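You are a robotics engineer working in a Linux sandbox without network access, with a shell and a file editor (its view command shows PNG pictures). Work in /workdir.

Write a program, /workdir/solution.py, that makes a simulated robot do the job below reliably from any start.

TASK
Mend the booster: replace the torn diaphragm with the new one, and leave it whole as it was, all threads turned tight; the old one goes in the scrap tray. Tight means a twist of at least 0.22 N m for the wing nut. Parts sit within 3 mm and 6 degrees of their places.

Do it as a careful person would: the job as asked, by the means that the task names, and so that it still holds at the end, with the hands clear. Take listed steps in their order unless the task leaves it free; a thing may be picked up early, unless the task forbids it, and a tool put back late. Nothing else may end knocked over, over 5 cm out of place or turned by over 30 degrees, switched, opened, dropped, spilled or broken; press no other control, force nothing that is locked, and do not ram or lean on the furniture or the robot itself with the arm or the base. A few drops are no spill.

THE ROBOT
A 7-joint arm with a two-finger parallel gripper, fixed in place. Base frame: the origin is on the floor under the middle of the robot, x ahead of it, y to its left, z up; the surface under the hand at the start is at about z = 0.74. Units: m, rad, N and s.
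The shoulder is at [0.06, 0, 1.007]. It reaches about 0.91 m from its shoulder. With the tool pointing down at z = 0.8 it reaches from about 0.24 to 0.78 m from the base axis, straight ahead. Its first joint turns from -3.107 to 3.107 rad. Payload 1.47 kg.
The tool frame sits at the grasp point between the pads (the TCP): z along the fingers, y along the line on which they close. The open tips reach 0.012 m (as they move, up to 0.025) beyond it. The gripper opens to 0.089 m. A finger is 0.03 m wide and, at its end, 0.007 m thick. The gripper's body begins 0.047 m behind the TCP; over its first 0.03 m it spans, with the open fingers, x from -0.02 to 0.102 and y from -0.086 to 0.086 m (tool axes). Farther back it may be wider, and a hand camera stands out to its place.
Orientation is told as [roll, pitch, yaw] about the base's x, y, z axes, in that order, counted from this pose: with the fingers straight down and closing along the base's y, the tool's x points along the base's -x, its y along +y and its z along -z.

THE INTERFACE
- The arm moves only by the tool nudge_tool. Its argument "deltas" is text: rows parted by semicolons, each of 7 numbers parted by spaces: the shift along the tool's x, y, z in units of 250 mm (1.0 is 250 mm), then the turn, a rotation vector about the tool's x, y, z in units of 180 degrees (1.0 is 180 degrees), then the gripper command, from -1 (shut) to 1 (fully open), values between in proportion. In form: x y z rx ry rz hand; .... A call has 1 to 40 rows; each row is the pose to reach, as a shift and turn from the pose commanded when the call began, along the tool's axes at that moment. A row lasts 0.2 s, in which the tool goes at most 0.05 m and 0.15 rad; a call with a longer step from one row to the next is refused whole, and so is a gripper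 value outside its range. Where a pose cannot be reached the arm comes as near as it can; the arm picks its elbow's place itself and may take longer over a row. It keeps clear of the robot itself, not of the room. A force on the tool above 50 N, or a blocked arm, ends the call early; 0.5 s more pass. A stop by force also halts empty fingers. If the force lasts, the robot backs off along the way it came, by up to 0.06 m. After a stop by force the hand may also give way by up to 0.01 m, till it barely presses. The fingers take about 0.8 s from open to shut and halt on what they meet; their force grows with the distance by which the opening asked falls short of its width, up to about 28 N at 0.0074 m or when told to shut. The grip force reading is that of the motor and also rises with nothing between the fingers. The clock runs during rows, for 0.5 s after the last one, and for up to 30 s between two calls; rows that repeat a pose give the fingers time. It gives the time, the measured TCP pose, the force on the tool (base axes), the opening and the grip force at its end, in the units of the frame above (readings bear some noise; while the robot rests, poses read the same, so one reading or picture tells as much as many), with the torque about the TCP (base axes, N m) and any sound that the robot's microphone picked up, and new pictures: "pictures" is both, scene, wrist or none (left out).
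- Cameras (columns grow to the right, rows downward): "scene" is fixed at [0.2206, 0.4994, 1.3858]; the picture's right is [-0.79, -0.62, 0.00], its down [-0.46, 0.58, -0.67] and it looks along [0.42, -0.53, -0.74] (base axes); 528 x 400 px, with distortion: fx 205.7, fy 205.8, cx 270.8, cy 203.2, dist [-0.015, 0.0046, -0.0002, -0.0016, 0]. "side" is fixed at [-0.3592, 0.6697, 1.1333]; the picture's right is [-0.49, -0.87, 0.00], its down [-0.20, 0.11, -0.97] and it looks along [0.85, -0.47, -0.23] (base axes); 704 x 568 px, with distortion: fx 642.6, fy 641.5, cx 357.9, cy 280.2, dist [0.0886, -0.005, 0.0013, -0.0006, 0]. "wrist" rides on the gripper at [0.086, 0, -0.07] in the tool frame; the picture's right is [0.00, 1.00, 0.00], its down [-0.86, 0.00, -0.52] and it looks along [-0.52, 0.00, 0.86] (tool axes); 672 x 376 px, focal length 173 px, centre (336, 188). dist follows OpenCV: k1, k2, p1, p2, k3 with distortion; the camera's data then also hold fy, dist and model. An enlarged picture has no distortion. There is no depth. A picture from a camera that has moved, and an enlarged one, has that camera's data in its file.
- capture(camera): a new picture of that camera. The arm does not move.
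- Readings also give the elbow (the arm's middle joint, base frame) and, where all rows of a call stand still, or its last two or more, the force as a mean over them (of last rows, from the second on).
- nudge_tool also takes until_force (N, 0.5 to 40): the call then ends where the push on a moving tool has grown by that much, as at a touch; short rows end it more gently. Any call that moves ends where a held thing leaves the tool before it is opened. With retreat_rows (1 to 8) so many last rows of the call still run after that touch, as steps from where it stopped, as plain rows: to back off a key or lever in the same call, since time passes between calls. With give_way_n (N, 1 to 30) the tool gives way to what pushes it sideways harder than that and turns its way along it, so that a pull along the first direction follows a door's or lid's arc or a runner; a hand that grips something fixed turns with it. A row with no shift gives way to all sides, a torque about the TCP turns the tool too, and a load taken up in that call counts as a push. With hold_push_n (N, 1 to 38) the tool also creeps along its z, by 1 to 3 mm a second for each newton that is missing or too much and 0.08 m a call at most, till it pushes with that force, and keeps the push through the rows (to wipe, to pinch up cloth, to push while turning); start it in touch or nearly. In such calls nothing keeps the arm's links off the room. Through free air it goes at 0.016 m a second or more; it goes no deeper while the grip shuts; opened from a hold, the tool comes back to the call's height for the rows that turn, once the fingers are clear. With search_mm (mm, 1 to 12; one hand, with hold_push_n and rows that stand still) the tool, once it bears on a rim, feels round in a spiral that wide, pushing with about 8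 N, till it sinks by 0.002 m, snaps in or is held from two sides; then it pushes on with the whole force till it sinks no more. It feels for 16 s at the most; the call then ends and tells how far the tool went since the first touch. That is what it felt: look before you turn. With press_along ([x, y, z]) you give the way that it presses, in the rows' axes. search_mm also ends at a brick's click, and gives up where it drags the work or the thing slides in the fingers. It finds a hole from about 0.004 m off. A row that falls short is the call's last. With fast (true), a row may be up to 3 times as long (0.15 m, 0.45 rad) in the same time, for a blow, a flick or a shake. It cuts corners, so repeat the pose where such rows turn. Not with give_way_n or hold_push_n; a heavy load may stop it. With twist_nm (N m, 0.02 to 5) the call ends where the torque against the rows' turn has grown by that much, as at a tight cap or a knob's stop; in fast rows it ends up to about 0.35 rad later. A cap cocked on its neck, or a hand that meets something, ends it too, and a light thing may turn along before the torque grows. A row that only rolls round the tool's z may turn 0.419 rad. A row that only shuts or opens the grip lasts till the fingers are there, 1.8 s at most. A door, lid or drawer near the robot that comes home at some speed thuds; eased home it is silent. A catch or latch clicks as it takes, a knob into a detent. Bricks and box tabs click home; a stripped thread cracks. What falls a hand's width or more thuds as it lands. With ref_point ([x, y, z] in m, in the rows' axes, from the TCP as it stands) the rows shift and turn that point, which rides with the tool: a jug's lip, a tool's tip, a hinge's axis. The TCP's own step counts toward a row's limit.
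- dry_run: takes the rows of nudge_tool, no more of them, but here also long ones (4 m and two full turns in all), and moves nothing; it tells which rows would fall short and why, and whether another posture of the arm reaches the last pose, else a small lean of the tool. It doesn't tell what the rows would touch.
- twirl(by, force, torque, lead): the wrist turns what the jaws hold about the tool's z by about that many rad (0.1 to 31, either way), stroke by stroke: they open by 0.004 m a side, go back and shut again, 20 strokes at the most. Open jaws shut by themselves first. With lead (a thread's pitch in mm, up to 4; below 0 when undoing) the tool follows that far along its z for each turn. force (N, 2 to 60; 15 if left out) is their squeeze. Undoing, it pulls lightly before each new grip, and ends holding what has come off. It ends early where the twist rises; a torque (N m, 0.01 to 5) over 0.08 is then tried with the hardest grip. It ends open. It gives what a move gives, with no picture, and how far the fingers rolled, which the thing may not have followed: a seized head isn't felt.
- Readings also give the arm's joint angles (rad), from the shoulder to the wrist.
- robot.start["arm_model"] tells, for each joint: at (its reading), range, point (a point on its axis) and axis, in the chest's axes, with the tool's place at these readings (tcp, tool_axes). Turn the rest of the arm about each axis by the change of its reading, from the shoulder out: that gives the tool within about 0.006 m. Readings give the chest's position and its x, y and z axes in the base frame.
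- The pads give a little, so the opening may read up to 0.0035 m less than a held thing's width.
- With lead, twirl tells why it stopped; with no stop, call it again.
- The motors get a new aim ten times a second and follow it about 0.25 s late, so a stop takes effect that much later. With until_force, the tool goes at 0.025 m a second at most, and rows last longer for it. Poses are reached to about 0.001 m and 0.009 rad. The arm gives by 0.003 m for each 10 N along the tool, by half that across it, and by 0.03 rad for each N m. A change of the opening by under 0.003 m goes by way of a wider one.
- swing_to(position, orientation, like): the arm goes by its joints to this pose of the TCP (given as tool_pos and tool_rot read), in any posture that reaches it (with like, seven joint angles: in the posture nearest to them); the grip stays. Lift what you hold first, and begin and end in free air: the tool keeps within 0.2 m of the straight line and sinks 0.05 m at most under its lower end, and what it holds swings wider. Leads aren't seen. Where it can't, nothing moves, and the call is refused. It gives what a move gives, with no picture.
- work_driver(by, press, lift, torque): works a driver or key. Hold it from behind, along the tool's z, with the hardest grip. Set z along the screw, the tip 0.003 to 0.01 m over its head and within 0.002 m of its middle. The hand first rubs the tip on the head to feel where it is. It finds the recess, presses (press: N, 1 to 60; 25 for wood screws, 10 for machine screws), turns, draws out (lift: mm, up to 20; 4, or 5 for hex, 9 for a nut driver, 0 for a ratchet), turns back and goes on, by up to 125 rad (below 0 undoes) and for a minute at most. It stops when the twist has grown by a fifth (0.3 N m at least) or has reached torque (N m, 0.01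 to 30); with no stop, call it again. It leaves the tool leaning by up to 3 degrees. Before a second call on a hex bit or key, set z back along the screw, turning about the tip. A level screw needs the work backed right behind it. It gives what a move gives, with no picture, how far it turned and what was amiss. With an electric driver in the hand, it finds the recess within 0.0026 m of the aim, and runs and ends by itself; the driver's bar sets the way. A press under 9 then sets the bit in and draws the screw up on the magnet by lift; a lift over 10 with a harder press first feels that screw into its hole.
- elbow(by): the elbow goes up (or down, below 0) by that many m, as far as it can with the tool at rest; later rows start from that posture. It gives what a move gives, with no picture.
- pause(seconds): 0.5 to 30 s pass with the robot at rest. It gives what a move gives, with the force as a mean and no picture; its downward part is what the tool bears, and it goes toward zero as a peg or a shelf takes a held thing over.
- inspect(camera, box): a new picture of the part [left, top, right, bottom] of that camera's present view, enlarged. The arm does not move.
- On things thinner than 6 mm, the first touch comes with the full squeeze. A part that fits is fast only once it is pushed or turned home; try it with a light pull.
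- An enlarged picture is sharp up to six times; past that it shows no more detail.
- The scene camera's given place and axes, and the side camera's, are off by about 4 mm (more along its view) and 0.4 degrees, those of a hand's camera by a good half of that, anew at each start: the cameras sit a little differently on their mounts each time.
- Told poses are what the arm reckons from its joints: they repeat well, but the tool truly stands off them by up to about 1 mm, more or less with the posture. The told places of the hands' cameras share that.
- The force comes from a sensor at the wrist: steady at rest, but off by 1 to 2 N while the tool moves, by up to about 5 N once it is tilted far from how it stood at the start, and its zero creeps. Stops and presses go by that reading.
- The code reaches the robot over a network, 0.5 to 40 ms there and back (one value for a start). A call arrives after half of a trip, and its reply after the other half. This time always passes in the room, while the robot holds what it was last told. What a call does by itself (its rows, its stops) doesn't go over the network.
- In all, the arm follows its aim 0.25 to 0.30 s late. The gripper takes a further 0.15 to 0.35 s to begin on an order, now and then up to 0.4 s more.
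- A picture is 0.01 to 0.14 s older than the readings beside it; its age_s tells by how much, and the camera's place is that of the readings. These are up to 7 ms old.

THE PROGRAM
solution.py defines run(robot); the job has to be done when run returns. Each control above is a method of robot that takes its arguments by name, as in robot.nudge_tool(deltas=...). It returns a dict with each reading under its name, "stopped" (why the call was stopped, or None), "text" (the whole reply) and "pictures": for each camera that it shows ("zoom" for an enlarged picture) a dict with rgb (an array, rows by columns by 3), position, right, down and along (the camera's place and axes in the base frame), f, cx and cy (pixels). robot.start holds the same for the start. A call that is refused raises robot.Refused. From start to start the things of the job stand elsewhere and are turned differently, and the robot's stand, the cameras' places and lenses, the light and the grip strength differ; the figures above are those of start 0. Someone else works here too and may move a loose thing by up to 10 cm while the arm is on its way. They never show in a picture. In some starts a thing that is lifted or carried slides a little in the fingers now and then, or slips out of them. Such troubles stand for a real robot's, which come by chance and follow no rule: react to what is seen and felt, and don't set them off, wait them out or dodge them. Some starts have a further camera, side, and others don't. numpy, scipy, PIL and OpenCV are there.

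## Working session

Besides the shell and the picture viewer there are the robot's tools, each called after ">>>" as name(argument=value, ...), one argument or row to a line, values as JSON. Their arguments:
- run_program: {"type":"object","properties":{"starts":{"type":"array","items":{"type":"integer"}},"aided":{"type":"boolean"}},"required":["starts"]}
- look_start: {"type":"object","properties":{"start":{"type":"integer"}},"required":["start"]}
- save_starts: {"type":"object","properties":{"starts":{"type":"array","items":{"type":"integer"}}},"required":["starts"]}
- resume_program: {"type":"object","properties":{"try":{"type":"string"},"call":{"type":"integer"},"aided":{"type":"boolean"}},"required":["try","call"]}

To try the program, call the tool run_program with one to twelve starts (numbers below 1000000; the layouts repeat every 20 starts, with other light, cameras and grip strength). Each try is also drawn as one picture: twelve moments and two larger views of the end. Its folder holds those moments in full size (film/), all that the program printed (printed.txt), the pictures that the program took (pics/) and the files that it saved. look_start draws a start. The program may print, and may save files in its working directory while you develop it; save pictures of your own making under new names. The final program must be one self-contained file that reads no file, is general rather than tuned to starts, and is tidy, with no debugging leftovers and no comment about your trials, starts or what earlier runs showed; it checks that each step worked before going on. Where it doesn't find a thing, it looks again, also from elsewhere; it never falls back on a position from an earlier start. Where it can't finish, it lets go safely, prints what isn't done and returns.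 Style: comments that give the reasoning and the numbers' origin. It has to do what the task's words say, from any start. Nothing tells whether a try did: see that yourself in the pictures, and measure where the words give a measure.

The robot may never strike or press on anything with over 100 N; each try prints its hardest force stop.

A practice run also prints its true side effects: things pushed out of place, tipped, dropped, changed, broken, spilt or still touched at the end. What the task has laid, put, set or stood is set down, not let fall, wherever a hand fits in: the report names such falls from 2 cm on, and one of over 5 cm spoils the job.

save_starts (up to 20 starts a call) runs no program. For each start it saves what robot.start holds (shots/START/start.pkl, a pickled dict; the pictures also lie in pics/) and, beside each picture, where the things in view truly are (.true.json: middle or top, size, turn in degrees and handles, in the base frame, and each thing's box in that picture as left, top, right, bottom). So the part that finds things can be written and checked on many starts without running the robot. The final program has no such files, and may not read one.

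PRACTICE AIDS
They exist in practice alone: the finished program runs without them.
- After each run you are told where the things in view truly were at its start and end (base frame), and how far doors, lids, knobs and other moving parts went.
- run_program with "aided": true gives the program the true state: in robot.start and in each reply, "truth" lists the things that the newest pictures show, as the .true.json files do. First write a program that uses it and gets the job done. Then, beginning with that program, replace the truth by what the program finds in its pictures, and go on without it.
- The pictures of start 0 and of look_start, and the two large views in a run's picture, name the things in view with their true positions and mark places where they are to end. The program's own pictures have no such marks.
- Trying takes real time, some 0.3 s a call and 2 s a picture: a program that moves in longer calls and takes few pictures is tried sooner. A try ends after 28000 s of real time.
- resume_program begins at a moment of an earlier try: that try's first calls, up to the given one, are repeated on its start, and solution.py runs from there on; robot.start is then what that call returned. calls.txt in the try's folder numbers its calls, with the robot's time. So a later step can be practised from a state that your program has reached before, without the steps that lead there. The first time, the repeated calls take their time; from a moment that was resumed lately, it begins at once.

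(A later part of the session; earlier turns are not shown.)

```bash
cd /workdir; cat src/f_job.py
```

```text
# --------------------------------------------------------------------------------------
# The job.
# --------------------------------------------------------------------------------------

PITCH = 1.0 * MM         # of the studs' thread
THREAD_TOP = 152.1       # a nut slides down the stud's plain tip to this height (mm), and takes the thread there
NUT_ROOM = 46 * MM       # the opening at which the fingers turn past the wings, which span 36 mm
TIGHT = 0.33             # N m: the task's 0.22, 0.03 that even a running nut takes, and twice the readings' scatter


class Job(Scene):

    # ---- taking things ----

    def best_grasp(self, thing):
        """The hand's pose and opening that take the thing with the most room and the least turning."""
        arm, options = self.arm, []
        round_part = thing in (self.old, self.new)
        easy = self.handy_yaws(thing.pose[:3, 3])[0]
        for turn in np.arange(0, 360, 15 if round_part else 180) * DEG:
            hand = level(thing.pose) @ thing.grasp(turn)
            if arm.reaches(hand):
                # Between the studs the palm has most room when it stands across their line.
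                askew = abs(wrap(turn, 60 * DEG)) if thing is self.new else 0
                options += [(abs(wrap(yaw_of(hand) - easy)) + 3 * askew + cost, hand, thing.width + spare * MM)
                            for spare, cost in ((20, 0), (9, 1))]
        best = (-MM, None)
        for _, hand, opening in sorted(options, key=lambda option: option[0]):
            room = self.clearance(hand, opening, thing)
            if room > best[0] + MM:
                best = (room, (hand, opening))
            if room > 6 * MM or room > MM and gap(thing.pose, thing.seat) < 3 * MM:
                break
        if best[1] is None:
            raise Trouble("the hand has no room to take the %s" % thing.name)
        return best[1]

    def shut_on(self, thing):
        self.arm.set_grip(0)
        if abs(self.arm.opening - thing.width) > 3 * MM:
            raise Trouble("the fingers missed the %s" % thing.name)

    def take(self, thing):
        """Find the thing, grip it, and lift it clear."""
        arm = self.arm
        self.find(thing)
        hand, opening = self.best_grasp(thing)
        self.travel(self.aloft(hand), opening)
        arm.settle(raised(hand, thing.shape.corners[:, 2].max() - thing.tips + 8 * MM))
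        # Someone may have moved it while the hand was on its way.
        seen = thing.pose
        if not self.measure(thing, seen, [3 * MM, 3 * MM, 0, 0, 0, 6 * DEG]) or gap(seen, thing.pose) > 2 * MM:
            raise Trouble("the %s has been moved" % thing.name)
        if not arm.glide(hand[2, 3]):
            raise Trouble("the fingers met something beside the %s" % thing.name)
        self.shut_on(thing)
        if thing in self.nuts and gap(thing.pose, thing.seat) < 3 * MM:
            self.unscrew(thing)
        self.held, arm.load = thing, arm.opening
        # The jaws have centred the thing between them.
        self.in_hand = inv(arm.pose) @ thing.pose
        self.in_hand[1, 3] = 0
        if not arm.glide(self.free_height(thing), force=12):
            raise Trouble("the %s is caught" % thing.name)

    def free_height(self, thing):
        """How high the hand must go for the held thing to be off the studs, or just off the bench."""
        if gap(thing.pose, self.body.pose) < 0.05:
            return self.level_of(STUD_TOP + 8) + self.hang(self.arm.aim)
        return self.arm.aim[2, 3] + 10 * MM

    def check_hold(self):
        """Measure how the held thing lies in the hand. It can slide along the pads and swivel between them."""
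        thing, arm = self.held, self.arm
        view = self.close_view(thing.shape, arm.pose @ self.in_hand, 10 * MM)
        near = [(shape, T) for shape, T in self.blockers(thing) if gap(T, arm.pose) < 0.1]
        # The search runs in the hand's axes, about the middle of the pads' hold.
        pads = pose(z=4 * MM - tip_reach(thing.width))
        in_pads = inv(pads) @ self.in_hand
        shape = thing.shape.seen_from(in_pads)
        spin = {self.old: 8, self.new: 8}.get(thing, 22 if thing in self.nuts else 1) * DEG
        T, support = view.locate(shape, arm.pose @ pads, [13 * MM, 0.8 * MM, 10 * MM, 0, 25 * DEG, spin], near, tries=8)
        if support < 0.3:
            raise Trouble("the %s lies oddly in the fingers" % thing.name)
        self.in_hand = inv(arm.pose) @ T @ in_pads

    # ---- putting things ----

    def release(self, spare=9 * MM):
        """Open a little, so as to push nothing aside, and go straight up."""
        thing, arm = self.held, self.arm
        thing.pose = arm.pose @ self.in_hand
        self.held = None
        arm.set_grip(thing.width + spare)
        arm.move(self.aloft(arm.aim))

    def set_down(self, target):
        """Lower the held thing onto a surface, and let go once that is felt."""
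        arm = self.arm
        self.check_hold()
        hand = target @ inv(self.in_hand)
        self.travel(raised(hand, 25 * MM + max(0, self.level_of(12) - target[2, 3])))
        touched = arm.touch_down(hand[2, 3], beyond=12 * MM)
        if not touched or arm.pose[2, 3] > hand[2, 3] + 12 * MM:
            arm.move(self.aloft(arm.aim))
            return False
        self.release()
        return True

    def free_places(self, thing):
        """Bare places on the bench for the held thing, the nearest to the pump first."""
        arm = self.arm
        ahead = np.sign(apply(inv(self.body.pose), arm.shoulder)[1])
        spots = grid(span(0.32, 0.02), ahead * np.arange(-0.04, 0.145, 0.02), [0])
        for spot in apply(self.body.pose, sorted(spots, key=np.linalg.norm)):
            for yaw in self.handy_yaws(spot):
                target = pose(*spot, yaw + yaw_of(level(self.in_hand)))
                hand = target @ inv(self.in_hand)
                if (self.bench.depth_in(self.bench.bare, apply(target, thing.shape.points)).min() > 15 * MM
                        and arm.reaches(hand) and arm.reaches(self.aloft(hand))
                        and all(distance(thing.shape, target, t.shape, t.pose) > 0.03 for t in self.standing())
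                        and self.clearance(hand, thing.width + 20 * MM) > 12 * MM):
                    yield target
                    break

    def park(self, thing):
        """Set the held thing down on the bench."""
        tried = []
        for target in self.free_places(thing):
            if all(gap(target, other) > 0.08 for other in tried) and len(tried) < 3:
                tried.append(target)
                self.travel(self.aloft(target @ inv(self.in_hand)))
                if self.set_down(target):
                    thing.pose = target
                    return
        raise Trouble("there is no free place for the %s" % thing.name)

    def take_off(self, thing):
        if thing not in self.nuts:
            self.bench.note(self.wide_view(), self.blockers())
        self.take(thing)
        self.park(thing)
        self.find(thing)

    def in_tray(self):
        inside = apply(inv(self.tray.pose), self.old.pose[:3, 3])
        return (np.abs(inside) < np.array([42, 27, 8]) * MM).all()

    def scrap(self, thing):
        """Lay the torn diaphragm in the tray, near its middle, the jaws closing the way that has most room."""
        arm = self.arm
        self.take(thing)
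        self.find(self.tray)
        options = []
        for x, y, turn in grid((0, -15 * MM, 15 * MM), (0, -12 * MM, 12 * MM), np.arange(8) * np.pi / 4):
            target = self.tray.pose @ pose(x, y, TRAY_FLOOR, turn + yaw_of(level(self.in_hand)))
            hand = target @ inv(self.in_hand)
            if arm.reaches(hand) and arm.reaches(self.aloft(hand)):
                options.append((np.hypot(x, y) + 0.01 * abs(arm.wrist_at(hand) - arm.wrist), target, hand))
        for _, target, hand in sorted(options, key=lambda option: option[0]):
            if self.clearance(hand, thing.width + 9 * MM) > 3 * MM:
                self.travel(self.aloft(hand))
                if self.set_down(target):
                    thing.pose = target
                    self.find(thing)
                    if self.measure(self.tray, self.tray.pose, [8 * MM, 8 * MM, 0, 0, 0, 8 * DEG]) and self.in_tray():
                        return
                break
        raise Trouble("the torn diaphragm did not get into the tray")

    def seat_pose(self, thing):
        """The thing's place, turned, if its symmetry allows, as suits the hand that holds it."""
        arm = self.arm
        if thing in self.nuts:
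            # Screwing starts with the wrist a quarter turn before its middle.
            return pose(*thing.seat[:3, 3], arm.bearing(thing.seat) - np.pi / 2 + yaw_of(level(self.in_hand)))
        turns = np.arange(3) * thing.period if thing is self.new else [0]
        options = [thing.seat @ pose(yaw=turn) for turn in turns]
        return min(options, key=lambda T: abs(wrap(yaw_of(level(T @ inv(self.in_hand))) - yaw_of(thing.seat), np.pi))
                   + 5 * (not arm.reaches(T @ inv(self.in_hand))))

    def insert(self, thing, entry_mm, seat_mm):
        """Lower the held thing past the height where it must find its way in, down to where it comes to rest."""
        arm = self.arm

        def hand_for(height_mm):
            return at_height(self.seat_pose(thing), self.level_of(height_mm)) @ inv(self.in_hand)

        self.travel(self.aloft(hand_for(STUD_TOP + 8)))
        for _ in range(3):
            self.check_hold()
            if self.clearance(hand_for(seat_mm), thing.width + 9 * MM) < -MM:
                break
            arm.settle(hand_for(STUD_TOP + 8))
            if entry_mm < STUD_TOP - 20:
                if not arm.glide(hand_for(entry_mm + 8)[2, 3]):
                    break
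                self.check_hold()
                arm.settle(hand_for(entry_mm + 8))
            rest = hand_for(seat_mm)[2, 3]
            entry = hand_for(entry_mm)[2, 3]
            touched = arm.touch_down(entry, beyond=5 * MM) or arm.touch_down(rest)
            for _ in range(2):
                if touched and arm.pose[2, 3] > rest + 2.5 * MM:
                    touched = arm.touch_down(arm.pose[2, 3] - 2 * MM, beyond=5 * MM) or arm.touch_down(rest)
                if touched and arm.pose[2, 3] > rest + 2.5 * MM:
                    touched = arm.feel_in()
            if touched and arm.pose[2, 3] < rest + 2.5 * MM:
                return
            arm.glide(hand_for(STUD_TOP + 8)[2, 3], force=15)
        raise Trouble("the %s did not go in" % thing.name)

    def put_on(self, thing):
        """Put the new diaphragm into its recess, or a part onto the studs."""
        self.take(thing)
        seat_mm = (thing.seat[2, 3] - self.level_of()) / MM
        self.insert(thing, seat_mm + 6.5 if thing is self.new else STUD_TOP, seat_mm)
        self.release()
        self.go_over(thing, thing.seat)
        if not (self.measure(thing, thing.pose, [3 * MM, 3 * MM, 3 * MM, 2 * DEG, 2 * DEG, 5 * DEG]) and thing.seated()):
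            raise Trouble("the %s does not sit right" % thing.name)

    # ---- the wing nuts ----

    def over_stud(self, nut, yaw):
        """The hand's pose for gripping a nut on its stud."""
        return pose(*nut.seat[:2, 3], nut.pose[2, 3], yaw) @ nut.grasp()

    def regrip(self, nut, way):
        """Let go, turn back past the wings to make room for a stroke that way (1: undoing), and grip the hub again."""
        arm = self.arm
        start = self.over_stud(nut, yaw_of(level(arm.aim)))
        rows = [(arm.aim, NUT_ROOM), (start, NUT_ROOM)]
        if way * arm.wrist_at(arm.aim) < -0.8:
            rows += arm.rolls(start, -way * np.pi, 0, NUT_ROOM)
        arm.load = None
        if not arm.send(rows + [rows[-1], (rows[-1][0], 0)]) or abs(arm.opening - nut.width) > 3 * MM:
            raise Trouble("the fingers missed the %s" % nut.name)

    def turn_nut(self, nut, angle, rest=0, **options):
        """Turn the gripped nut (above 0: undoing) and follow its thread."""
        arm, before = self.arm, self.arm.aim
        rise = max(angle / (2 * np.pi) * PITCH, min(nut.seat[2, 3] - nut.pose[2, 3], 0))
        rows = arm.rolls(before, angle, rise, 0)
        arm.send(rows + rows[-1:] * rest, **options)
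        turned = angle / 2 + wrap(yaw_of(inv(before) @ arm.aim) - angle / 2)
        nut.pose = raised(nut.pose @ pose(yaw=turned), rise * turned / angle)

    def stroke(self, nut, way, most=np.pi, **options):
        """Turn the nut that way till the wrist stands a quarter turn from its middle."""
        room = np.pi / 2 + way * self.arm.wrist_at(self.arm.aim)
        self.turn_nut(nut, way * np.clip(room, 0.01, most), **options)

    def holds_to_thread(self):
        """Pull lightly. The arm gives by 1 mm for 2 N, so a nut on its thread stays, and a free one comes along."""
        arm = self.arm
        start, z, force = arm.aim, arm.pose[2, 3], arm.force[2]
        arm.follow([raised(start, 4 * MM)], rest=2)
        holds = arm.pose[2, 3] < z + 2 * MM and arm.force[2] < force - 2.5
        arm.follow([start])
        return holds

    def unscrew(self, nut):
        """Undo the gripped nut in half turns till it comes free."""
        for _ in range(24):
            self.stroke(nut, 1)
            nut.pose = at_height(nut.pose, min(nut.pose[2, 3], self.level_of(THREAD_TOP)))
            if nut.pose[2, 3] > self.level_of(THREAD_TOP - 0.6) and not self.holds_to_thread():
                nut.pose = pose(*nut.pose[:3, 3], yaw_of(self.arm.aim))
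                return
            self.regrip(nut, 1)
        raise Trouble("the %s does not come off" % nut.name)

    def screw_on(self, nut):
        """Set the nut on its stud and run it down to the bar by counted turns.

        The bar rests on the head's boss alone, so a nut that went on till it met resistance would tip it."""
        arm = self.arm
        self.take(nut)
        self.insert(nut, STUD_TOP, THREAD_TOP)
        # The first half turn is made about the stud, leaning on it, however the nut lies in the fingers.
        axis, start = pose(*nut.seat[:2, 3]), raised(arm.aim, -1.5 * MM)
        arm.follow([axis @ pose(yaw=-k * np.pi / 23, z=-k * PITCH / 46) @ inv(axis) @ start for k in range(24)])
        nut.pose = pose(*nut.seat[:2, 3], self.level_of(THREAD_TOP) - PITCH / 2, yaw_of(level(arm.pose @ self.in_hand)))
        self.held, threaded = None, False
        for strokes in range(20):
            self.regrip(nut, -1)
            self.stroke(nut, -1, twist_nm=TIGHT)
            threaded = threaded or self.holds_to_thread()
            if not threaded and strokes == 2:
                raise Trouble("the %s did not take the thread" % nut.name)
            if not threaded:
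                nut.pose = at_height(nut.pose, self.level_of(THREAD_TOP))
            if nut.pose[2, 3] < nut.seat[2, 3] + PITCH / 2:
                arm.set_grip(NUT_ROOM)
                arm.move(self.aloft(arm.aim))
                return
        raise Trouble("the %s binds before it is down" % nut.name)

    def tighten(self, nut):
        """Turn the nut in small steps till it bears the twist with the hand at rest."""
        arm = self.arm
        self.go_over(nut, nut.pose)
        if not self.measure(nut, nut.pose, [1.6 * MM, 1.6 * MM, 1.6 * MM, 0, 0, 45 * DEG]):
            raise Trouble("the %s is not on its stud" % nut.name)
        hands = [self.over_stud(nut, yaw_of(nut.pose) + turn) for turn in (0, np.pi)]
        hand = min(hands, key=lambda T: abs(arm.wrist_at(T) + 0.6))
        self.travel(self.aloft(hand), NUT_ROOM)
        arm.settle(raised(hand, 26 * MM))
        if not arm.glide(hand[2, 3]):
            raise Trouble("the fingers met something beside the %s" % nut.name)
        zero = self.mean_twist()
        self.shut_on(nut)
        # The hub slips between the pads by 0.3 rad before the wings bear on them.
        self.turn_nut(nut, -0.2)
        for _ in range(120):
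            # The twist grows by about 0.5 N m a radian, so these steps do not overshoot.
            self.turn_nut(nut, -0.08, rest=2)
            if arm.twist - zero > TIGHT - 0.05 and self.mean_twist() - zero > TIGHT:
                arm.set_grip(NUT_ROOM)
                arm.move(self.aloft(arm.aim))
                return
            if arm.wrist_at(arm.aim) > arm.WRIST_ROOM - 0.2:
                self.regrip(nut, -1)
        raise Trouble("the %s does not get tight" % nut.name)

    def mean_twist(self):
        """The mean of four readings; single ones scatter by 0.07 N m while the wings bear on the pads."""
        return np.mean([self.arm.twist] + [self.robot.pause(seconds=0.5)["wrist_torque"][2] for _ in range(3)])

    # ---- the whole ----

    def let_go(self):
        """After trouble: set down what is held, open the fingers and come clear."""
        arm = self.arm
        if self.held and arm.load:
            arm.glide(self.aloft(arm.aim)[2, 3], force=15)
            self.park(self.held)
        elif self.held:
            self.held.pose, self.held = None, None
        arm.set_grip(min(max(arm.opening + 9 * MM, 30 * MM), OPEN))
        if self.body.pose is not None:
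            arm.move(self.aloft(arm.aim))

    def stand_clear(self):
        place = self.body.pose[:3, 3] + [0, 0, 0.3]
        place[:2] += 0.25 * (self.arm.shoulder - place)[:2]
        self.travel(pose(*place, self.handy_yaws(place)[0]))

    def steps(self):
        first, second = self.nuts
        return ([("look round", self.survey)]
                + [("take off the " + t.name, functools.partial(self.take_off, t))
                   for t in (first, second, self.bar, self.head, self.plate)]
                + [("put the torn diaphragm in the tray", functools.partial(self.scrap, self.old))]
                + [("put on the " + t.name, functools.partial(self.put_on, t))
                   for t in (self.new, self.plate, self.head, self.bar)]
                + [("screw on the " + t.name, functools.partial(self.screw_on, t)) for t in self.nuts]
                + [("tighten the " + t.name, functools.partial(self.tighten, t)) for t in (first, second, first)]
                + [("stand clear", self.stand_clear)])


def run(robot):
    job = Job(robot)
    todo, failures = job.steps(), 0
    while todo and failures < 5:
        name, action = todo[0]
        try:
            if failures:
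                job.let_go()
            action()
            todo, failures = todo[1:], 0
        except (Trouble, robot.Refused) as why:
            print("Could not %s: %s" % (name, why))
            failures += 1
    if todo:
        with contextlib.suppress(Trouble, robot.Refused):
            job.let_go()
        print("Not done: " + "; ".join(name for name, _ in todo))
    else:
        print("The booster is mended.")
```

```bash
cd /workdir; cat dev/debug.py dev/resume.py dev/ov.py dev/lg.py dev/env.py dev/tr.py; ls runs | tail -30; ls runs/014_start5 | head -30
```

```text
# ======== development logging ========
import pickle, time, sys
np.set_printoptions(suppress=True, precision=2, linewidth=200)
_S = {'t': 0, 'n': 0, 'calls': 0, 'job': None, 'truth': None, 'depth': 0}
_print = print
_F = open('log.txt', 'w')
def _p(*a): _print('%6.1f c%-3d' % (_S['t'], _S['calls']) + '  ' * _S['depth'], *a, file=_F, flush=True)
def print(*a): _print(*a); _p('>>', *a)
def _rel(T):
    j = _S['job']
    if j is not None and j.body.pose is not None: T = inv(j.body.pose) @ T
    return '(%.1f %.1f %.1f y%.1f t%.1f)' % (*T[:3, 3] * 1e3, yaw_of(level(T)) / DEG, tilt_of(T) / DEG)
_names = {id(v): k for k, v in list(globals().items()) if isinstance(v, Shape)}
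_seen_from = Shape.seen_from
def _sf(self, T):
    m = _seen_from(self, T); m.base = (self, T); return m
Shape.seen_from = _sf
def _base(shape, T):
    if hasattr(shape, 'base'): return _names[id(shape.base[0])], T @ shape.base[1]
    return _names[id(shape)], T
_vinit = View.__init__
def _vi(self, picture, hand, opening, mount, white):
    _vinit(self, picture, hand, opening, mount, white); _S['n'] += 1; self.n = _S['n']
    cv2.imwrite('view%03d.jpg' % self.n, picture['rgb'][:, :, ::-1], [cv2.IMWRITE_JPEG_QUALITY, 97])
    _log.append(('view', self.n, dict(f=picture['f'], cx=picture['cx'], cy=picture['cy']), hand, opening, mount, white, _S['truth']))
View.__init__ = _vi
_log = []
_locate = View.locate
def _lo(self, shape, T, slack, blockers=(), **k):
    R, q = _locate(self, shape, T, slack, blockers, **k); name, U = _base(shape, R)
    _log.append(('locate', self.n, name, _base(shape, T)[1], U, q, slack, [(_names[id(s)], B) for s, B in blockers], self.camera))
    if self.f > 200 or q > 0.5: _p('  locate v%d %s %s q%.2f moved %s' % (self.n, name, _rel(U), q, unstep(inv(T) @ R) * ([1e3] * 3 + [1 / DEG] * 3)))
    return R, q
View.locate = _lo
def _wrap(cls, name, after=None):
    f = getattr(cls, name)
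    def g(self, *a, **k):
        tag = ' '.join(x.name if isinstance(x, Thing) else _rel(x) if getattr(x, 'shape', 0) == (4, 4) else '%.4f' % x if isinstance(x, float) else '' for x in a)
        if after is None: _p(name, tag)
        _S['depth'] += 1
        try: r = f(self, *a, **k)
        finally: _S['depth'] -= 1
        if after: _p(name, tag, '->', r if isinstance(r, (bool, np.bool_, float)) else '', after(self, r))
        return r
    setattr(cls, name, g)
def _st(a, r): return '%s F%s Tz%.2f w%.1f j7 %.2f' % (_rel(a.pose), a.force.round(1), a.twist, a.opening * 1e3, a.wrist)
for _n in 'take_off take park scrap put_on screw_on tighten unscrew find let_go insert stand_clear survey set_down'.split(): _wrap(Job, _n)
for _n in 'touch_down glide feel_in settle'.split(): _wrap(Arm, _n, _st)
for _n in 'shut_on holds_to_thread turn_nut'.split(): _wrap(Job, _n, lambda j, r: _st(j.arm, r))
_wrap(Job, 'mean_twist', lambda j, r: '')
_wrap(Job, 'check_hold', lambda j, r: str(unstep(j.in_hand) * ([1e3] * 3 + [1 / DEG] * 3)) + _tr(j.held))
_wrap(Job, 'calibrate', lambda j, r: 'pump %s mount %s' % (unstep(j.body.pose) * ([1e3] * 3 + [1 / DEG] * 3), unstep(inv(_S['mount0']) @ j.mount) * 1e3))
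_wrap(Job, 'best_grasp', lambda j, r: _rel(r[0]) + ' w%.0f' % (r[1] * 1e3))
def _tr(thing):
    if not _S['truth']: return ''
    nm = {'new diaphragm': 'diaphragm'}.get(thing.name, 'wing nut' if 'nut' in thing.name else thing.name)
    return ' truth ' + ' '.join('%s y%s t%s' % (t.get('centre'), t['yaw'], t.get('tilt')) for t in _S['truth'] if t['name'] == nm)
class _Robot:
    def __init__(s, r): s.r = r; s.start = _S['start']; s.Refused = r.Refused
    def __getattr__(s, name):
        def call(**k):
            _S['calls'] += 1; rep = getattr(s.r, name)(**k); _S['t'] = rep.get('time', _S['t'])
            if rep.get('truth'): _S['truth'] = rep['truth']
            extra = [l for l in rep['text'].split('\n') if l.split(':')[0] not in ('time', 'tool_pos', 'tool_rot', 'force', 'mean force', 'wrist_torque', 'opening', 'finger_force', 'joint angles', 'elbow', 'chest position', 'chest axes', "joints allow a turn about the tool's z of")]
            extra = [l for l in extra if "row's line" not in l and name == 'nudge_tool']
            if extra: _p('  !!', extra)
            return rep
        return call
_jinit = Scene.__init__
def _ji(self, robot):
    _jinit(self, robot); _S['job'] = self; _S['mount0'] = self.mount
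Scene.__init__ = _ji
def _state(j):
    return dict(calls=_S['calls'], n=_S['n'], start={k: v for k, v in _S['start'].items() if k not in ('pictures', 'truth')},
        picture={k: v for k, v in j.picture.items() if k != 'rgb'},
        job={k: getattr(j, k) for k in ('mount', 'white')}, arm={k: v for k, v in j.arm.__dict__.items() if k != 'robot'},
        things=[{k: v for k, v in t.__dict__.items() if k not in ('shape', 'look')} for t in j.things],
        bench=None if j.bench is None else (np.packbits(j.bench.bare), np.packbits(j.bench.taken)))
_steps = Job.steps
def _st2(self):
    def wrapped(i, f):
        def g():
            if i not in _S.setdefault('dumped', set()) and not self.held:
                _S['dumped'].add(i); pickle.dump(_state(self), open('state%02d.pkl' % i, 'wb')); _p('== step', i)
            return f()
        return g
    return [(n, wrapped(i, f)) for i, (n, f) in enumerate(_steps(self))][_S.get('first', 0):]
Job.steps = _st2
_run = run
def run(robot):
    t0 = time.process_time(); _S.setdefault('start', robot.start)
    try: _run(_Robot(robot))
    finally:
        j = _S['job']; pickle.dump(_log, open('log.pkl', 'wb')); print('cpu %.0f' % (time.process_time() - t0))
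        if j.bench: cv2.imwrite('bench.png', j.bench.as_image(j.bench.bare)[::-1] * 255 + j.bench.as_image(j.bench.taken)[::-1] * 100)
# resume.py RUN STEP [extra.py...] : build a solution.py that goes on from that step
import sys,pickle,base64,glob,subprocess
run=sorted(glob.glob('/workdir/runs/%s*'%sys.argv[1]),key=len)[0]; i=int(sys.argv[2])
raw=open('%s/state%02d.pkl'%(run,i),'rb').read(); st=pickle.loads(raw)
open('/tmp/resume_part.py','w').write('''
import base64
_R = pickle.loads(base64.b64decode(%r))
_S.update(first=%d, calls=_R['calls'], n=_R['n'], start=dict(_R['start'], pictures={'wrist': dict(_R['picture'], rgb=np.full((376, 672, 3), 100, 'u1'))}))
_ji2 = Job.__init__
def _ji3(self, robot):
    _ji2(self, robot); self.__dict__.update(_R['job']); self.arm.__dict__.update(_R['arm'])
    for t, d in zip(self.things, _R['things']):
        t.__dict__.update({k: v for k, v in d.items() if k not in ('width', 'tips', 'period')})
    if _R['bench']:
        self.bench = Bench(self.body.pose); n = len(self.bench.bare)
        self.bench.bare, self.bench.taken = (np.unpackbits(b)[:n].astype(bool) for b in _R['bench'])
Job.__init__ = _ji3
'''%(base64.b64encode(raw),i))
subprocess.run(['/workdir/dev/build.sh','/tmp/resume_part.py']+sys.argv[3:]); print('resume',run.split('/')[-1],'call',st['calls'])
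# ov.py cols width RUN:N ... : overlays of what locate found
exec(open('/workdir/dev/lg.py').read())
ims=[]
for a in sys.argv[3:]:
    run,n=a.split(':'); raw=n.endswith('r'); n=int(n.rstrip('r')); g=Log(run); v=g.view(n); ls=sorted(g.loc(n),key=lambda e:-e[5])[:1]
    ims.append(draw(v,[] if raw else [(globals()[e[2]],e[4],g.blockers(e)) for e in ls],scale=1.5,text=a+' '+' '.join('%s %.2f'%(e[2],e[5]) for e in ls)))
sheet(ims,int(sys.argv[1]),w=int(sys.argv[2]))
exec(open('/workdir/dev/env.py').read())
class Log:
    def __init__(s,run):
        s.dir=sorted(glob.glob('/workdir/runs/%s*'%run),key=len)[0]; s.L=pickle.load(open(s.dir+'/log.pkl','rb'))
        s.v={e[1]:e for e in s.L if e[0]=='view'}
    def view(s,n):
        e=s.v[n]; pic=dict(e[2],rgb=cv2.imread(s.dir+'/view%03d.jpg'%n)[:,:,::-1].copy())
        v=View(pic,e[3],e[4],e[5],e[6]); v.truth=e[7]; v.opening=e[4]
        for l in s.loc(n): v.camera=l[8]
        return v
    def loc(s,n): return [e for e in s.L if e[0]=='locate' and e[1]==n]
    def blockers(s,e): return [(globals()[n],T) for n,T in e[7]]
U6=np.array([1e3]*3+[1/DEG]*3)
import sys,json,glob,os,pickle,time
for _f in sorted(glob.glob('/workdir/src/*.py')): exec(compile(open(_f).read(),_f,'exec'))
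np.set_printoptions(suppress=True,precision=4,linewidth=200)
def load(f):
    p={k:(np.array(v) if isinstance(v,list) else v) for k,v in json.load(open(f[:-4]+'.json')).items()}; p['rgb']=cv2.imread(f)[:,:,::-1].copy(); return p
def draw(view,items,scale=1.0,gain=None,text=None):
    im=view.smooth[:,:,::-1]; gain=gain or min(3,200/np.percentile(im,95)); im=cv2.resize(np.clip(im*gain,0,255).astype('u1'),None,fx=scale,fy=scale,interpolation=cv2.INTER_CUBIC)
    for it in items:
        shape,T=it[:2]; sh=view.outline(shape,T,it[2] if len(it)>2 else ())
        for p in view.project(apply(T,shape.points[sh])):
            q=(p+0.5)*scale-0.5; cv2.circle(im,(int(q[0]*16),int(q[1]*16)),12,(0,255,0),-1,cv2.LINE_AA,4)
    if text: cv2.putText(im,text,(4,16),0,0.55,(0,255,255),1,cv2.LINE_AA)
    return im
def sheet(ims,cols,out='/workdir/v/a.png',w=None):
    if w: ims=[cv2.resize(i,(w,int(i.shape[0]*w/i.shape[1])),interpolation=cv2.INTER_AREA) for i in ims]
    H=max(i.shape[0] for i in ims); W=max(i.shape[1] for i in ims)
    ims=[cv2.copyMakeBorder(i,0,H-i.shape[0],0,W-i.shape[1],0) for i in ims]
    while len(ims)%cols: ims.append(np.zeros_like(ims[0]))
    cv2.imwrite(out,np.vstack([np.hstack(ims[i:i+cols]) for i in range(0,len(ims),cols)]))
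CAM0=FLIP@np.array([[0, -0.8561, -0.5168, 0.0857], [1, 0, 0, 0], [0, -0.5168, 0.8561, -0.0705], [0, 0, 0, 1]])
def campose(p):
    T=np.eye(4); T[:3,:3]=Rotation.from_matrix(np.c_[p['right'],p['down'],p['along']]).as_matrix(); T[:3,3]=p['position']; return T
def oldview(f,M=np.eye(4),opening=0.0888,off=(0.0002,0.001,0)):
    p=load(f); T=campose(p); T[:3,3]-=off
    return View(p,T@inv(CAM0),opening,CAM0@M,np.array([1.05,1,0.97]))
def shot(s):
    st=pickle.load(open('/workdir/shots/%d/start.pkl'%s,'rb')); th={}
    for f in glob.glob('/workdir/shots/%d/pics/*.true.json'%s):
        for t in json.load(open(f))['things']: th[t['name']]=t
    return st,th
def tpose(t,dz=0):
    c=t.get('centre') or t['top']; return pose(c[0],c[1],0.74,t['yaw']*DEG)
# tr.py RUN : changes of the true poses between pictures
exec(open('/workdir/dev/lg.py').read())
g=Log(sys.argv[1]); last={}
for n,e in g.v.items():
    seen={}
    for t in e[7] or []:
        k=t['name']; seen[k]=seen.get(k,0)+1; k+=str(seen[k]) if 'nut' in k else ''
        if 'centre' not in t: continue
        s=(t['centre'],t['yaw'],t.get('tilt'))
        if k in last and (np.abs(np.array(last[k][0])-s[0]).max()>0.0015 or abs(wrap(last[k][1]-s[1],360))>2 or abs((last[k][2] or 0)-(s[2] or 0))>1): print('v%d'%n,k,s)
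        last[k]=s
002_start0
003_start0
004_start0
005_start0
006_start0
007_start0
008_start0
009_start0
010_start0
011_start0
012_start0
013_start1
013_start10
013_start13
013_start3
014_start11
014_start12
014_start13
014_start14
014_start15
014_start2
014_start4
014_start5
014_start6
014_start7
014_start8
014_start9
bench.png
calls.txt
film
film.png
log.pkl
pics
printed.txt
solution.py
state00.pkl
state01.pkl
state02.pkl
state03.pkl
state04.pkl
state05.pkl
state06.pkl
state07.pkl
state08.pkl
view001.jpg
view002.jpg
view003.jpg
view004.jpg
view005.jpg
view006.jpg
view007.jpg
view008.jpg
view009.jpg
view010.jpg
view011.jpg
view012.jpg
view013.jpg
```

```bash
cd /workdir; sed -n 150,260p runs/014_start5/printed.txt | cut -c1-220
```

```text
 399.6 c192     glide 0.9374 -> True (-0.9 0.3 197.0 y180.0 t0.0) F[ 0.  -0.3 -0.2] Tz0.01 w52.1 j7 1.30
 399.6 c192   find scrap tray
 403.7 c195       locate v34 TRAY_OUTLINE (238.1 11.4 0.0 y-0.2 t0.0) q0.72 moved [ 0.87  2.1   0.    0.    0.   -0.3 ]
 407.2 c196   set_down (238.1 11.4 4.0 y44.8 t0.0)
 407.2 c197         locate v35 OLD_DIAPHRAGM (239.1 11.4 61.4 y44.7 t1.9) q0.80 moved [-1.03  0.07  1.7  -0.   -1.75 -0.18]
 407.2 c197     check_hold  ->  [ -0.19   0.07 -29.14  -2.93   0.   179.87] truth [0.613, 0.133, 0.809] y0.0 t0
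 412.5 c199     touch_down 0.7729 -> True (238.7 10.8 35.4 y-135.2 t1.9) F[ 0.1 -0.1  1.1] Tz0.01 w52.1 j7 -0.16
 415.0 c201   find torn diaphragm
 418.1 c203       locate v36 OLD_DIAPHRAGM (238.2 11.3 4.0 y44.8 t0.0) q0.61 moved [ 0.   -0.13  0.    0.    0.   -0.05]
 418.1 c204     locate v37 TRAY_OUTLINE (237.8 11.7 0.0 y-0.2 t0.0) q0.67 moved [-0.32  0.23  0.    0.    0.    0.07]
 418.1 c204 == step 7
 418.1 c204 put_on new diaphragm
 418.1 c204   take new diaphragm
 418.1 c204     find new diaphragm
 421.7 c206         locate v38 NEW_DIAPHRAGM (-24.8 -134.0 0.0 y2.9 t0.0) q0.77 moved [-1.13 -0.32  0.    0.    0.   -0.14]
 421.7 c206     best_grasp new diaphragm ->  (-24.8 -134.0 31.3 y-177.1 t0.0) w72
 426.9 c210     settle (-24.8 -134.0 48.3 y-177.1 t0.0) ->  (-25.0 -134.2 48.4 y-177.1 t0.1) F[ 0.  -0.3  0.8] Tz0.01 w72.0 j7 0.88
 426.9 c211       locate v39 NEW_DIAPHRAGM (-24.9 -133.7 0.0 y2.8 t0.0) q0.61 moved [-0.15  0.22  0.    0.    0.   -0.11]
 428.5 c212     glide 0.7710 -> True (-24.7 -134.1 31.2 y-177.1 t0.1) F[ 0.1 -0.2  0.9] Tz0.01 w72.0 j7 0.87
 430.6 c213     shut_on new diaphragm ->  (-24.7 -134.1 31.4 y-177.1 t0.1) F[-0.  -0.2  0.8] Tz0.01 w52.1 j7 0.87
 431.5 c214     glide 0.7810 -> True (-24.2 -134.3 41.0 y-177.1 t0.1) F[ 0.4 -0.3 -0.1] Tz0.01 w52.1 j7 0.88
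 431.5 c214   insert new diaphragm 78.5000 72.0000
 436.4 c217         locate v40 NEW_DIAPHRAGM (1.1 0.2 183.9 y-0.2 t1.6) q0.85 moved [-0.83  0.07  1.47  0.   -1.56 -0.22]
 436.4 c217     check_hold  ->  [ -0.25   0.07 -29.88  -2.44  -0.18 179.61] truth [0.436, 0.293, 0.931] y-45.0 t0
 439.3 c219     settle (-1.1 0.0 196.7 y-179.6 t1.6) ->  (-0.7 -0.6 197.0 y-179.3 t1.8) F[ 0.1 -0.5 -0.3] Tz0.01 w52.1 j7 1.14
 443.3 c220     glide 0.8561 -> True (-1.0 -0.1 115.9 y-179.5 t1.8) F[ 0.  -0.3  0.2] Tz0.01 w52.1 j7 1.04
 443.3 c221         locate v41 NEW_DIAPHRAGM (0.3 -0.1 86.1 y0.2 t0.2) q0.84 moved [-0.08  0.    0.11  0.   -0.07  0.03]
 443.3 c221     check_hold  ->  [ -0.32   0.07 -29.78  -2.55  -0.18 179.64] truth [0.435, 0.293, 0.833] y-44.0 t2
 446.1 c223     settle (-1.2 0.0 116.3 y-179.7 t1.6) ->  (-1.0 -0.4 115.6 y-179.9 t1.8) F[ 0.1 -0.3 -0.1] Tz0.01 w52.1 j7 1.05
 448.6 c224     touch_down 0.8480 -> False (-1.2 -0.1 104.1 y-179.8 t1.7) F[-0.9 -0.6  3.4] Tz0.03 w52.1 j7 1.04
 450.4 c225     touch_down 0.8415 -> True (-0.9 0.1 103.5 y-179.9 t1.6) F[-0.2  0.   1. ] Tz0.01 w52.1 j7 1.03
 455.9 c230     locate v42 NEW_DIAPHRAGM (-0.3 -0.0 73.9 y-0.0 t1.3) q0.92 moved [-0.54 -0.17  0.22 -0.03  1.27  0.17]
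 455.9 c230 == step 8
 455.9 c230 put_on valve plate
 455.9 c230   take valve plate
 455.9 c230     find valve plate
 462.4 c233         locate v43 PLATE (-139.4 -139.8 0.0 y179.7 t0.0) q0.85 moved [ 0.06 -0.08  0.    0.    0.    0.  ]
 462.4 c233     best_grasp valve plate ->  (-139.4 -139.8 24.3 y-0.3 t0.0) w72
 466.5 c236     settle (-139.4 -139.8 44.3 y-0.3 t0.0) ->  (-139.5 -139.3 44.3 y-0.2 t0.0) F[ 0.3 -0.2  0.8] Tz0.01 w72.0 j7 -1.40
 466.5 c237       locate v44 PLATE (-139.6 -139.5 0.0 y179.3 t0.0) q0.01 moved [ 0.18 -0.22  0.    0.    0.   -0.39]
Could not put on the valve plate: the valve plate has been moved
 466.5 c237 let_go 
 469.4 c239 put_on valve plate
 469.4 c239   take valve plate
 469.4 c239     find valve plate
 471.9 c242         locate v45 PLATE (-139.6 -140.0 0.0 y179.1 t0.0) q0.01 moved [ 0.18  0.21  0.    0.    0.   -0.68]
 471.9 c243         locate v46 PLATE (-50.6 -131.9 0.0 y0.2 t0.0) q0.64 moved [2.78 1.64 0.   0.   0.   0.15]
 479.0 c246         locate v47 PLATE (-51.5 -131.8 0.0 y-0.0 t0.0) q0.81 moved [-0.87  0.03  0.    0.    0.   -0.19]
 479.0 c246     best_grasp valve plate ->  (-51.5 -131.8 24.3 y180.0 t0.0) w72
 485.6 c251     settle (-51.5 -131.8 44.3 y180.0 t0.0) ->  (-50.8 -131.6 44.1 y180.0 t0.1) F[ 0.1 -0.2  0.7] Tz0.01 w72.0 j7 0.83
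 485.6 c252       locate v48 PLATE (-51.6 -131.7 0.0 y0.0 t0.0) q0.73 moved [-0.11  0.12  0.    0.    0.    0.07]
 487.5 c253     glide 0.7640 -> True (-51.2 -131.8 23.9 y180.0 t0.1) F[ 0.  -0.3  0.6] Tz0.01 w72.0 j7 0.79
 489.5 c254     shut_on valve plate ->  (-51.2 -132.0 24.0 y180.0 t0.1) F[-0.  -0.2  0.7] Tz0.01 w52.1 j7 0.79
 490.5 c255     glide 0.7740 -> True (-51.2 -132.1 34.5 y180.0 t0.2) F[-0.2 -0.1  0.4] Tz0.01 w52.1 j7 0.81
 490.5 c255   insert valve plate 158.8000 90.0000
 495.1 c258         locate v49 PLATE (0.7 0.2 183.8 y-0.1 t0.2) q0.54 moved [-0.43  0.01  0.74  0.   -0.15 -0.11]
 495.1 c258     check_hold  ->  [ -0.01   0.   -23.22  -0.24   0.18 179.96] truth [0.435, 0.293, 0.93] y129.0 t0
 497.0 c259     settle (-0.1 0.1 190.0 y-180.0 t0.2) ->  (0.6 0.1 189.6 y180.0 t0.2) F[0.1 0.  0.4] Tz0.01 w51.6 j7 1.00
 499.9 c260     touch_down 0.9218 -> True (0.2 0.3 179.6 y180.0 t0.1) F[-0.2 -0.3  1.1] Tz0.01 w51.6 j7 1.00
 501.5 c261     touch_down 0.9173 -> True (0.2 0.6 179.6 y180.0 t0.1) F[ 0.3 -0.2  1.2] Tz0.01 w51.6 j7 1.00
 506.9 c262         !! ['the tool went since the first touch: [0.0025, 0.0017, -0.0088]', 'stopped in row 25: it sank and bears again, or is held from two sides; the commanded pose is now the measured one']
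 506.9 c262     feel_in  -> True (0.9 3.4 170.7 y-178.5 t1.9) F[ 0.2 -0.5  6.9] Tz0.02 w51.6 j7 0.95
 508.6 c263     touch_down 0.9084 -> True (1.0 3.6 170.6 y-178.5 t2.0) F[ 0.  -0.6  1.4] Tz0.02 w51.6 j7 0.95
 516.2 c264         !! ['the tool went since the first touch: [-0.0004, -0.0007, -0.0007]', 'stopped in row 30: it sank and bears again, or is held from two sides; the commanded pose is now the measured one']
 516.2 c264     feel_in  -> True (1.4 2.9 169.7 y-178.4 t2.5) F[-0.1 -0.7  7.8] Tz0.05 w51.6 j7 0.94
 517.5 c265     glide 0.9298 -> False (1.3 3.2 171.1 y-178.3 t2.4) F[ 1.   1.5 -2.5] Tz0.06 w51.6 j7 0.94
 517.5 c266         locate v50 PLATE (-0.5 3.5 148.2 y2.1 t17.1) q0.56 moved [ -0.25   0.07   0.09  -0.04 -14.75   0.34]
 517.5 c266     check_hold  ->  [   1.      0.08  -22.97   23.3    -0.23 -178.2 ] truth [0.438, 0.295, 0.894] y129.0 t17
Could not put on the valve plate: the valve plate did not go in
 517.5 c266 let_go 
 519.5 c267   glide 0.9559 -> False (1.5 3.2 171.7 y-178.3 t2.5) F[ 1.4  1.9 -3.6] Tz0.09 w51.6 j7 0.94
 519.5 c267   park valve plate
 521.1 c268       !! ['stopped in row 3: the held thing left the tool; the commanded pose is now the measured one']
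Could not put on the valve plate: the part slipped out of the fingers
 521.1 c268 let_go 
 523.8 c270 put_on valve plate
 523.8 c270   take valve plate
 523.8 c270     find valve plate
 559.3 c287         locate v57 PLATE (289.4 -19.4 0.0 y-16.2 t0.0) q0.12 moved [-10.54  -7.29   0.     0.     0.   -15.88]
Could not put on the valve plate: the valve plate is nowhere to be seen
 564.6 c289 let_go 
 565.6 c290 put_on valve plate
 565.6 c290   take valve plate
 565.6 c290     find valve plate
 582.6 c299         locate v62 PLATE (288.2 -16.4 0.0 y146.7 t0.0) q0.12 moved [ 0.48  5.45  0.    0.    0.   12.61]
 605.3 c309         locate v66 PLATE (290.3 -16.1 0.0 y-16.3 t0.0) q0.12 moved [-10.53  -3.96   0.     0.     0.   -15.47]
Could not put on the valve plate: the valve plate is nowhere to be seen
 610.1 c311 let_go 
Not done: put on the valve plate; put on the pump head; put on the clamp bar; screw on the first wing nut; screw on the second wing nut; tighten the first wing nut; tighten the second wing nut; tighten the first wing nut
cpu 36
```

```bash
cd /workdir; export OMP_NUM_THREADS=1; python3 dev/tr.py 014_start5 | tail -20; python3 dev/ov.py 2 800 014_start5:47 014_start5:48 014_start5:49 014_start5:50
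```

```text
v11 wing nut1 ([0.407, 0.181, 0.934], -63.0, 0)
v12 wing nut1 ([0.408, 0.179, 0.751], -45.0, 0)
v15 wing nut2 ([0.35, 0.377, 0.934], 117.0, 0)
v16 wing nut2 ([0.35, 0.378, 0.751], 134.0, 0)
v20 clamp bar ([0.28, 0.364, 0.862], 135.0, 0)
v21 clamp bar ([0.279, 0.364, 0.745], 135.0, 0)
v25 pump head ([0.464, 0.095, 0.831], -45.0, 0)
v26 pump head ([0.464, 0.095, 0.756], -45.0, 0)
v30 valve plate ([0.236, 0.293, 0.824], 135.0, 0)
v31 valve plate ([0.237, 0.293, 0.747], 135.0, 0)
v34 torn diaphragm ([0.61, 0.132, 0.813], -45.0, 0)
v35 torn diaphragm ([0.613, 0.133, 0.809], 0.0, 0)
v36 torn diaphragm ([0.612, 0.133, 0.753], 0.0, 0)
v40 diaphragm ([0.436, 0.293, 0.931], -45.0, 0)
v41 diaphragm ([0.435, 0.293, 0.833], -44.0, 2)
v42 diaphragm ([0.435, 0.294, 0.821], -45.0, 0)
v44 valve plate ([0.306, 0.236, 0.747], 135.0, 0)
v49 valve plate ([0.435, 0.293, 0.93], 129.0, 0)
v50 valve plate ([0.438, 0.295, 0.894], 129.0, 17)
v51 valve plate ([0.439, 0.296, 0.893], 128.0, 15)
```

View /workdir/v/a.png

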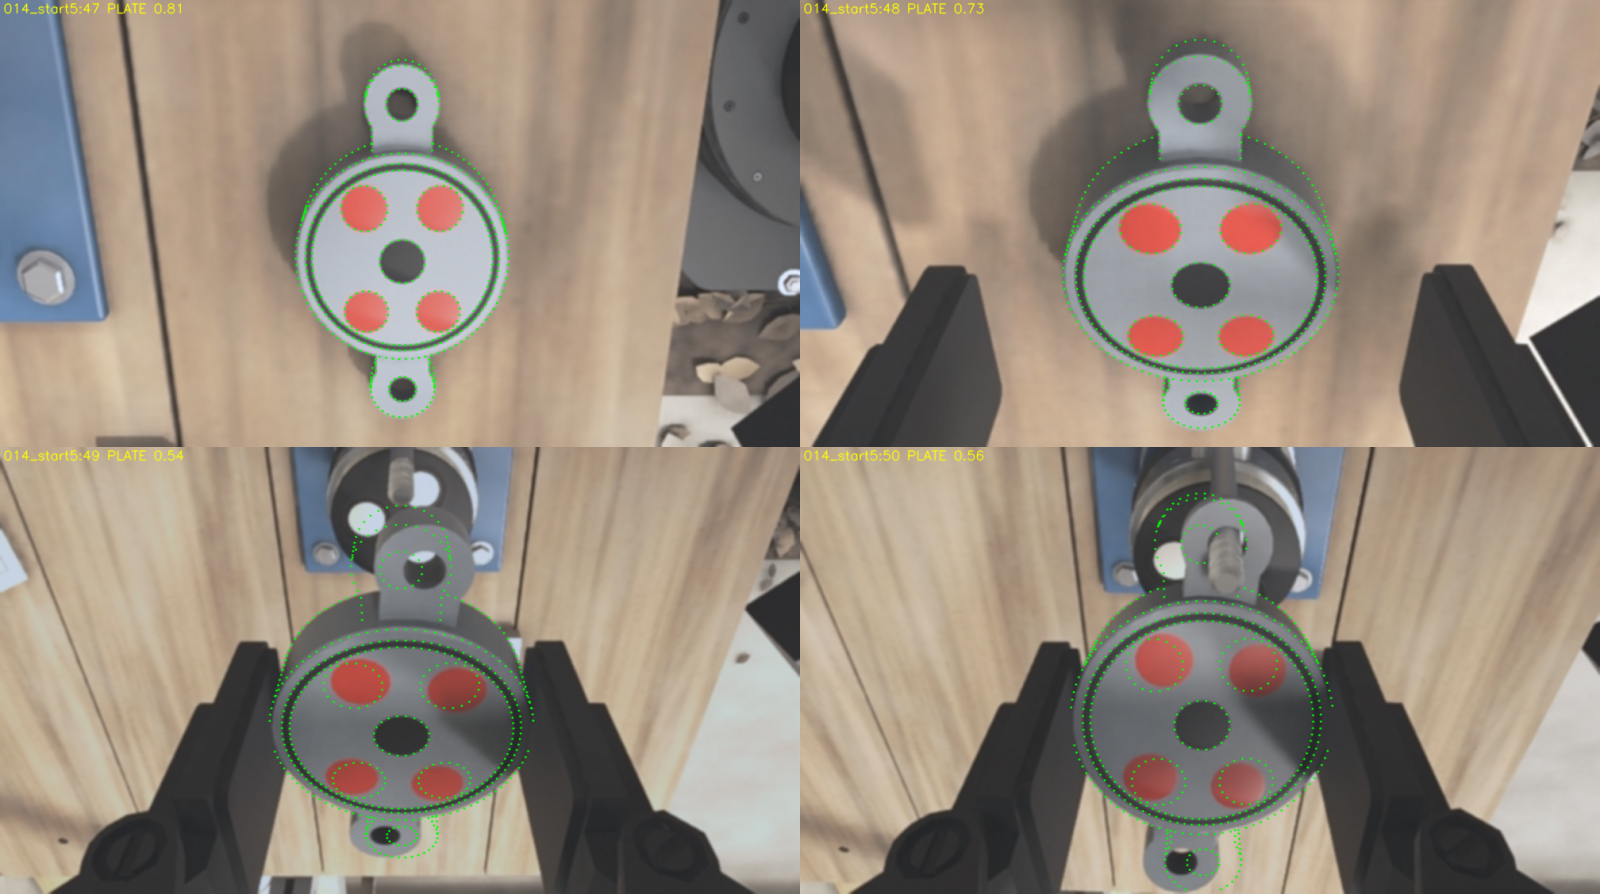

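```bash
cd /workdir; grep -n -B4 -A6 "left the tool" runs/01[34]*/printed.txt | cut -c1-230 | head -90
```

```text
runs/013_start1/printed.txt-185- 479.8 c230     glide 0.7638 -> True (-218.4 19.5 24.4 y0.1 t0.1) F[0.4 0.1 0. ] Tz-0.02 w72.4 j7 -1.08
runs/013_start1/printed.txt-186- 481.5 c231     shut_on valve plate ->  (-218.4 19.7 24.6 y0.1 t0.2) F[ 0.4 -0.1 -0. ] Tz-0.02 w52.1 j7 -1.08
runs/013_start1/printed.txt-187- 483.2 c232     glide 0.7738 -> True (-218.3 19.5 34.3 y0.1 t0.1) F[ 0.5  0.  -0.2] Tz-0.03 w52.1 j7 -1.08
runs/013_start1/printed.txt-188- 483.2 c232   insert valve plate 158.8000 90.0000
runs/013_start1/printed.txt:189: 486.2 c234       !! ['stopped in row 7: the held thing left the tool; the commanded pose is now the measured one']
runs/013_start1/printed.txt-190-Could not put on the valve plate: the part slipped out of the fingers
runs/013_start1/printed.txt-191- 486.2 c234 let_go 
runs/013_start1/printed.txt-192- 488.8 c236 put_on valve plate
runs/013_start1/printed.txt-193- 488.8 c236   take valve plate
runs/013_start1/printed.txt-194- 488.8 c236     find valve plate
runs/013_start1/printed.txt-195- 488.8 c237         locate v37 PLATE (-203.2 34.5 0.0 y8.3 t0.0) q0.83 moved [-2.55  1.84  0.    0.    0.   -6.71]
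--
runs/014_start2/printed.txt-151- 392.5 c188     settle (0.4 -0.0 120.3 y0.0 t0.0) ->  (0.3 -0.2 119.8 y-0.0 t0.1) F[-0.1  0.3  0. ] Tz0.00 w71.6 j7 -1.33
runs/014_start2/printed.txt-152- 392.5 c189       locate v33 OLD_DIAPHRAGM (0.4 0.3 72.0 y-2.9 t0.0) q0.59 moved [-0.    0.28  0.    0.    0.   -2.96]
runs/014_start2/printed.txt-153- 394.0 c190     glide 0.8439 -> True (1.0 0.2 102.8 y-0.0 t0.1) F[-0.4  0.2  0.2] Tz0.00 w71.6 j7 -1.31
runs/014_start2/printed.txt-154- 396.2 c191     shut_on torn diaphragm ->  (1.0 0.3 102.9 y-0.1 t0.1) F[-0.4  0.1  0.1] Tz0.00 w52.0 j7 -1.31
runs/014_start2/printed.txt:155: 398.8 c192         !! ['stopped in row 11: the held thing left the tool; the commanded pose is now the measured one']
runs/014_start2/printed.txt-156-Could not put the torn diaphragm in the tray: the part slipped out of the fingers
runs/014_start2/printed.txt-157- 398.8 c192 let_go 
runs/014_start2/printed.txt-158- 401.7 c194 scrap torn diaphragm
runs/014_start2/printed.txt-159- 401.7 c194   take torn diaphragm
runs/014_start2/printed.txt-160- 401.7 c194     find torn diaphragm
runs/014_start2/printed.txt-161- 401.7 c195         locate v34 OLD_DIAPHRAGM (19.4 10.5 0.0 y59.4 t0.0) q0.50 moved [-1.14 -0.51  0.    0.    0.   -0.58]
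--
runs/014_start5/printed.txt-218-Could not put on the valve plate: the valve plate did not go in
runs/014_start5/printed.txt-219- 517.5 c266 let_go 
runs/014_start5/printed.txt-220- 519.5 c267   glide 0.9559 -> False (1.5 3.2 171.7 y-178.3 t2.5) F[ 1.4  1.9 -3.6] Tz0.09 w51.6 j7 0.94
runs/014_start5/printed.txt-221- 519.5 c267   park valve plate
runs/014_start5/printed.txt:222: 521.1 c268       !! ['stopped in row 3: the held thing left the tool; the commanded pose is now the measured one']
runs/014_start5/printed.txt-223-Could not put on the valve plate: the part slipped out of the fingers
runs/014_start5/printed.txt-224- 521.1 c268 let_go 
runs/014_start5/printed.txt-225- 523.8 c270 put_on valve plate
runs/014_start5/printed.txt-226- 523.8 c270   take valve plate
runs/014_start5/printed.txt-227- 523.8 c270     find valve plate
runs/014_start5/printed.txt-228- 559.3 c287         locate v57 PLATE (289.4 -19.4 0.0 y-16.2 t0.0) q0.12 moved [-10.54  -7.29   0.     0.     0.   -15.88]
```

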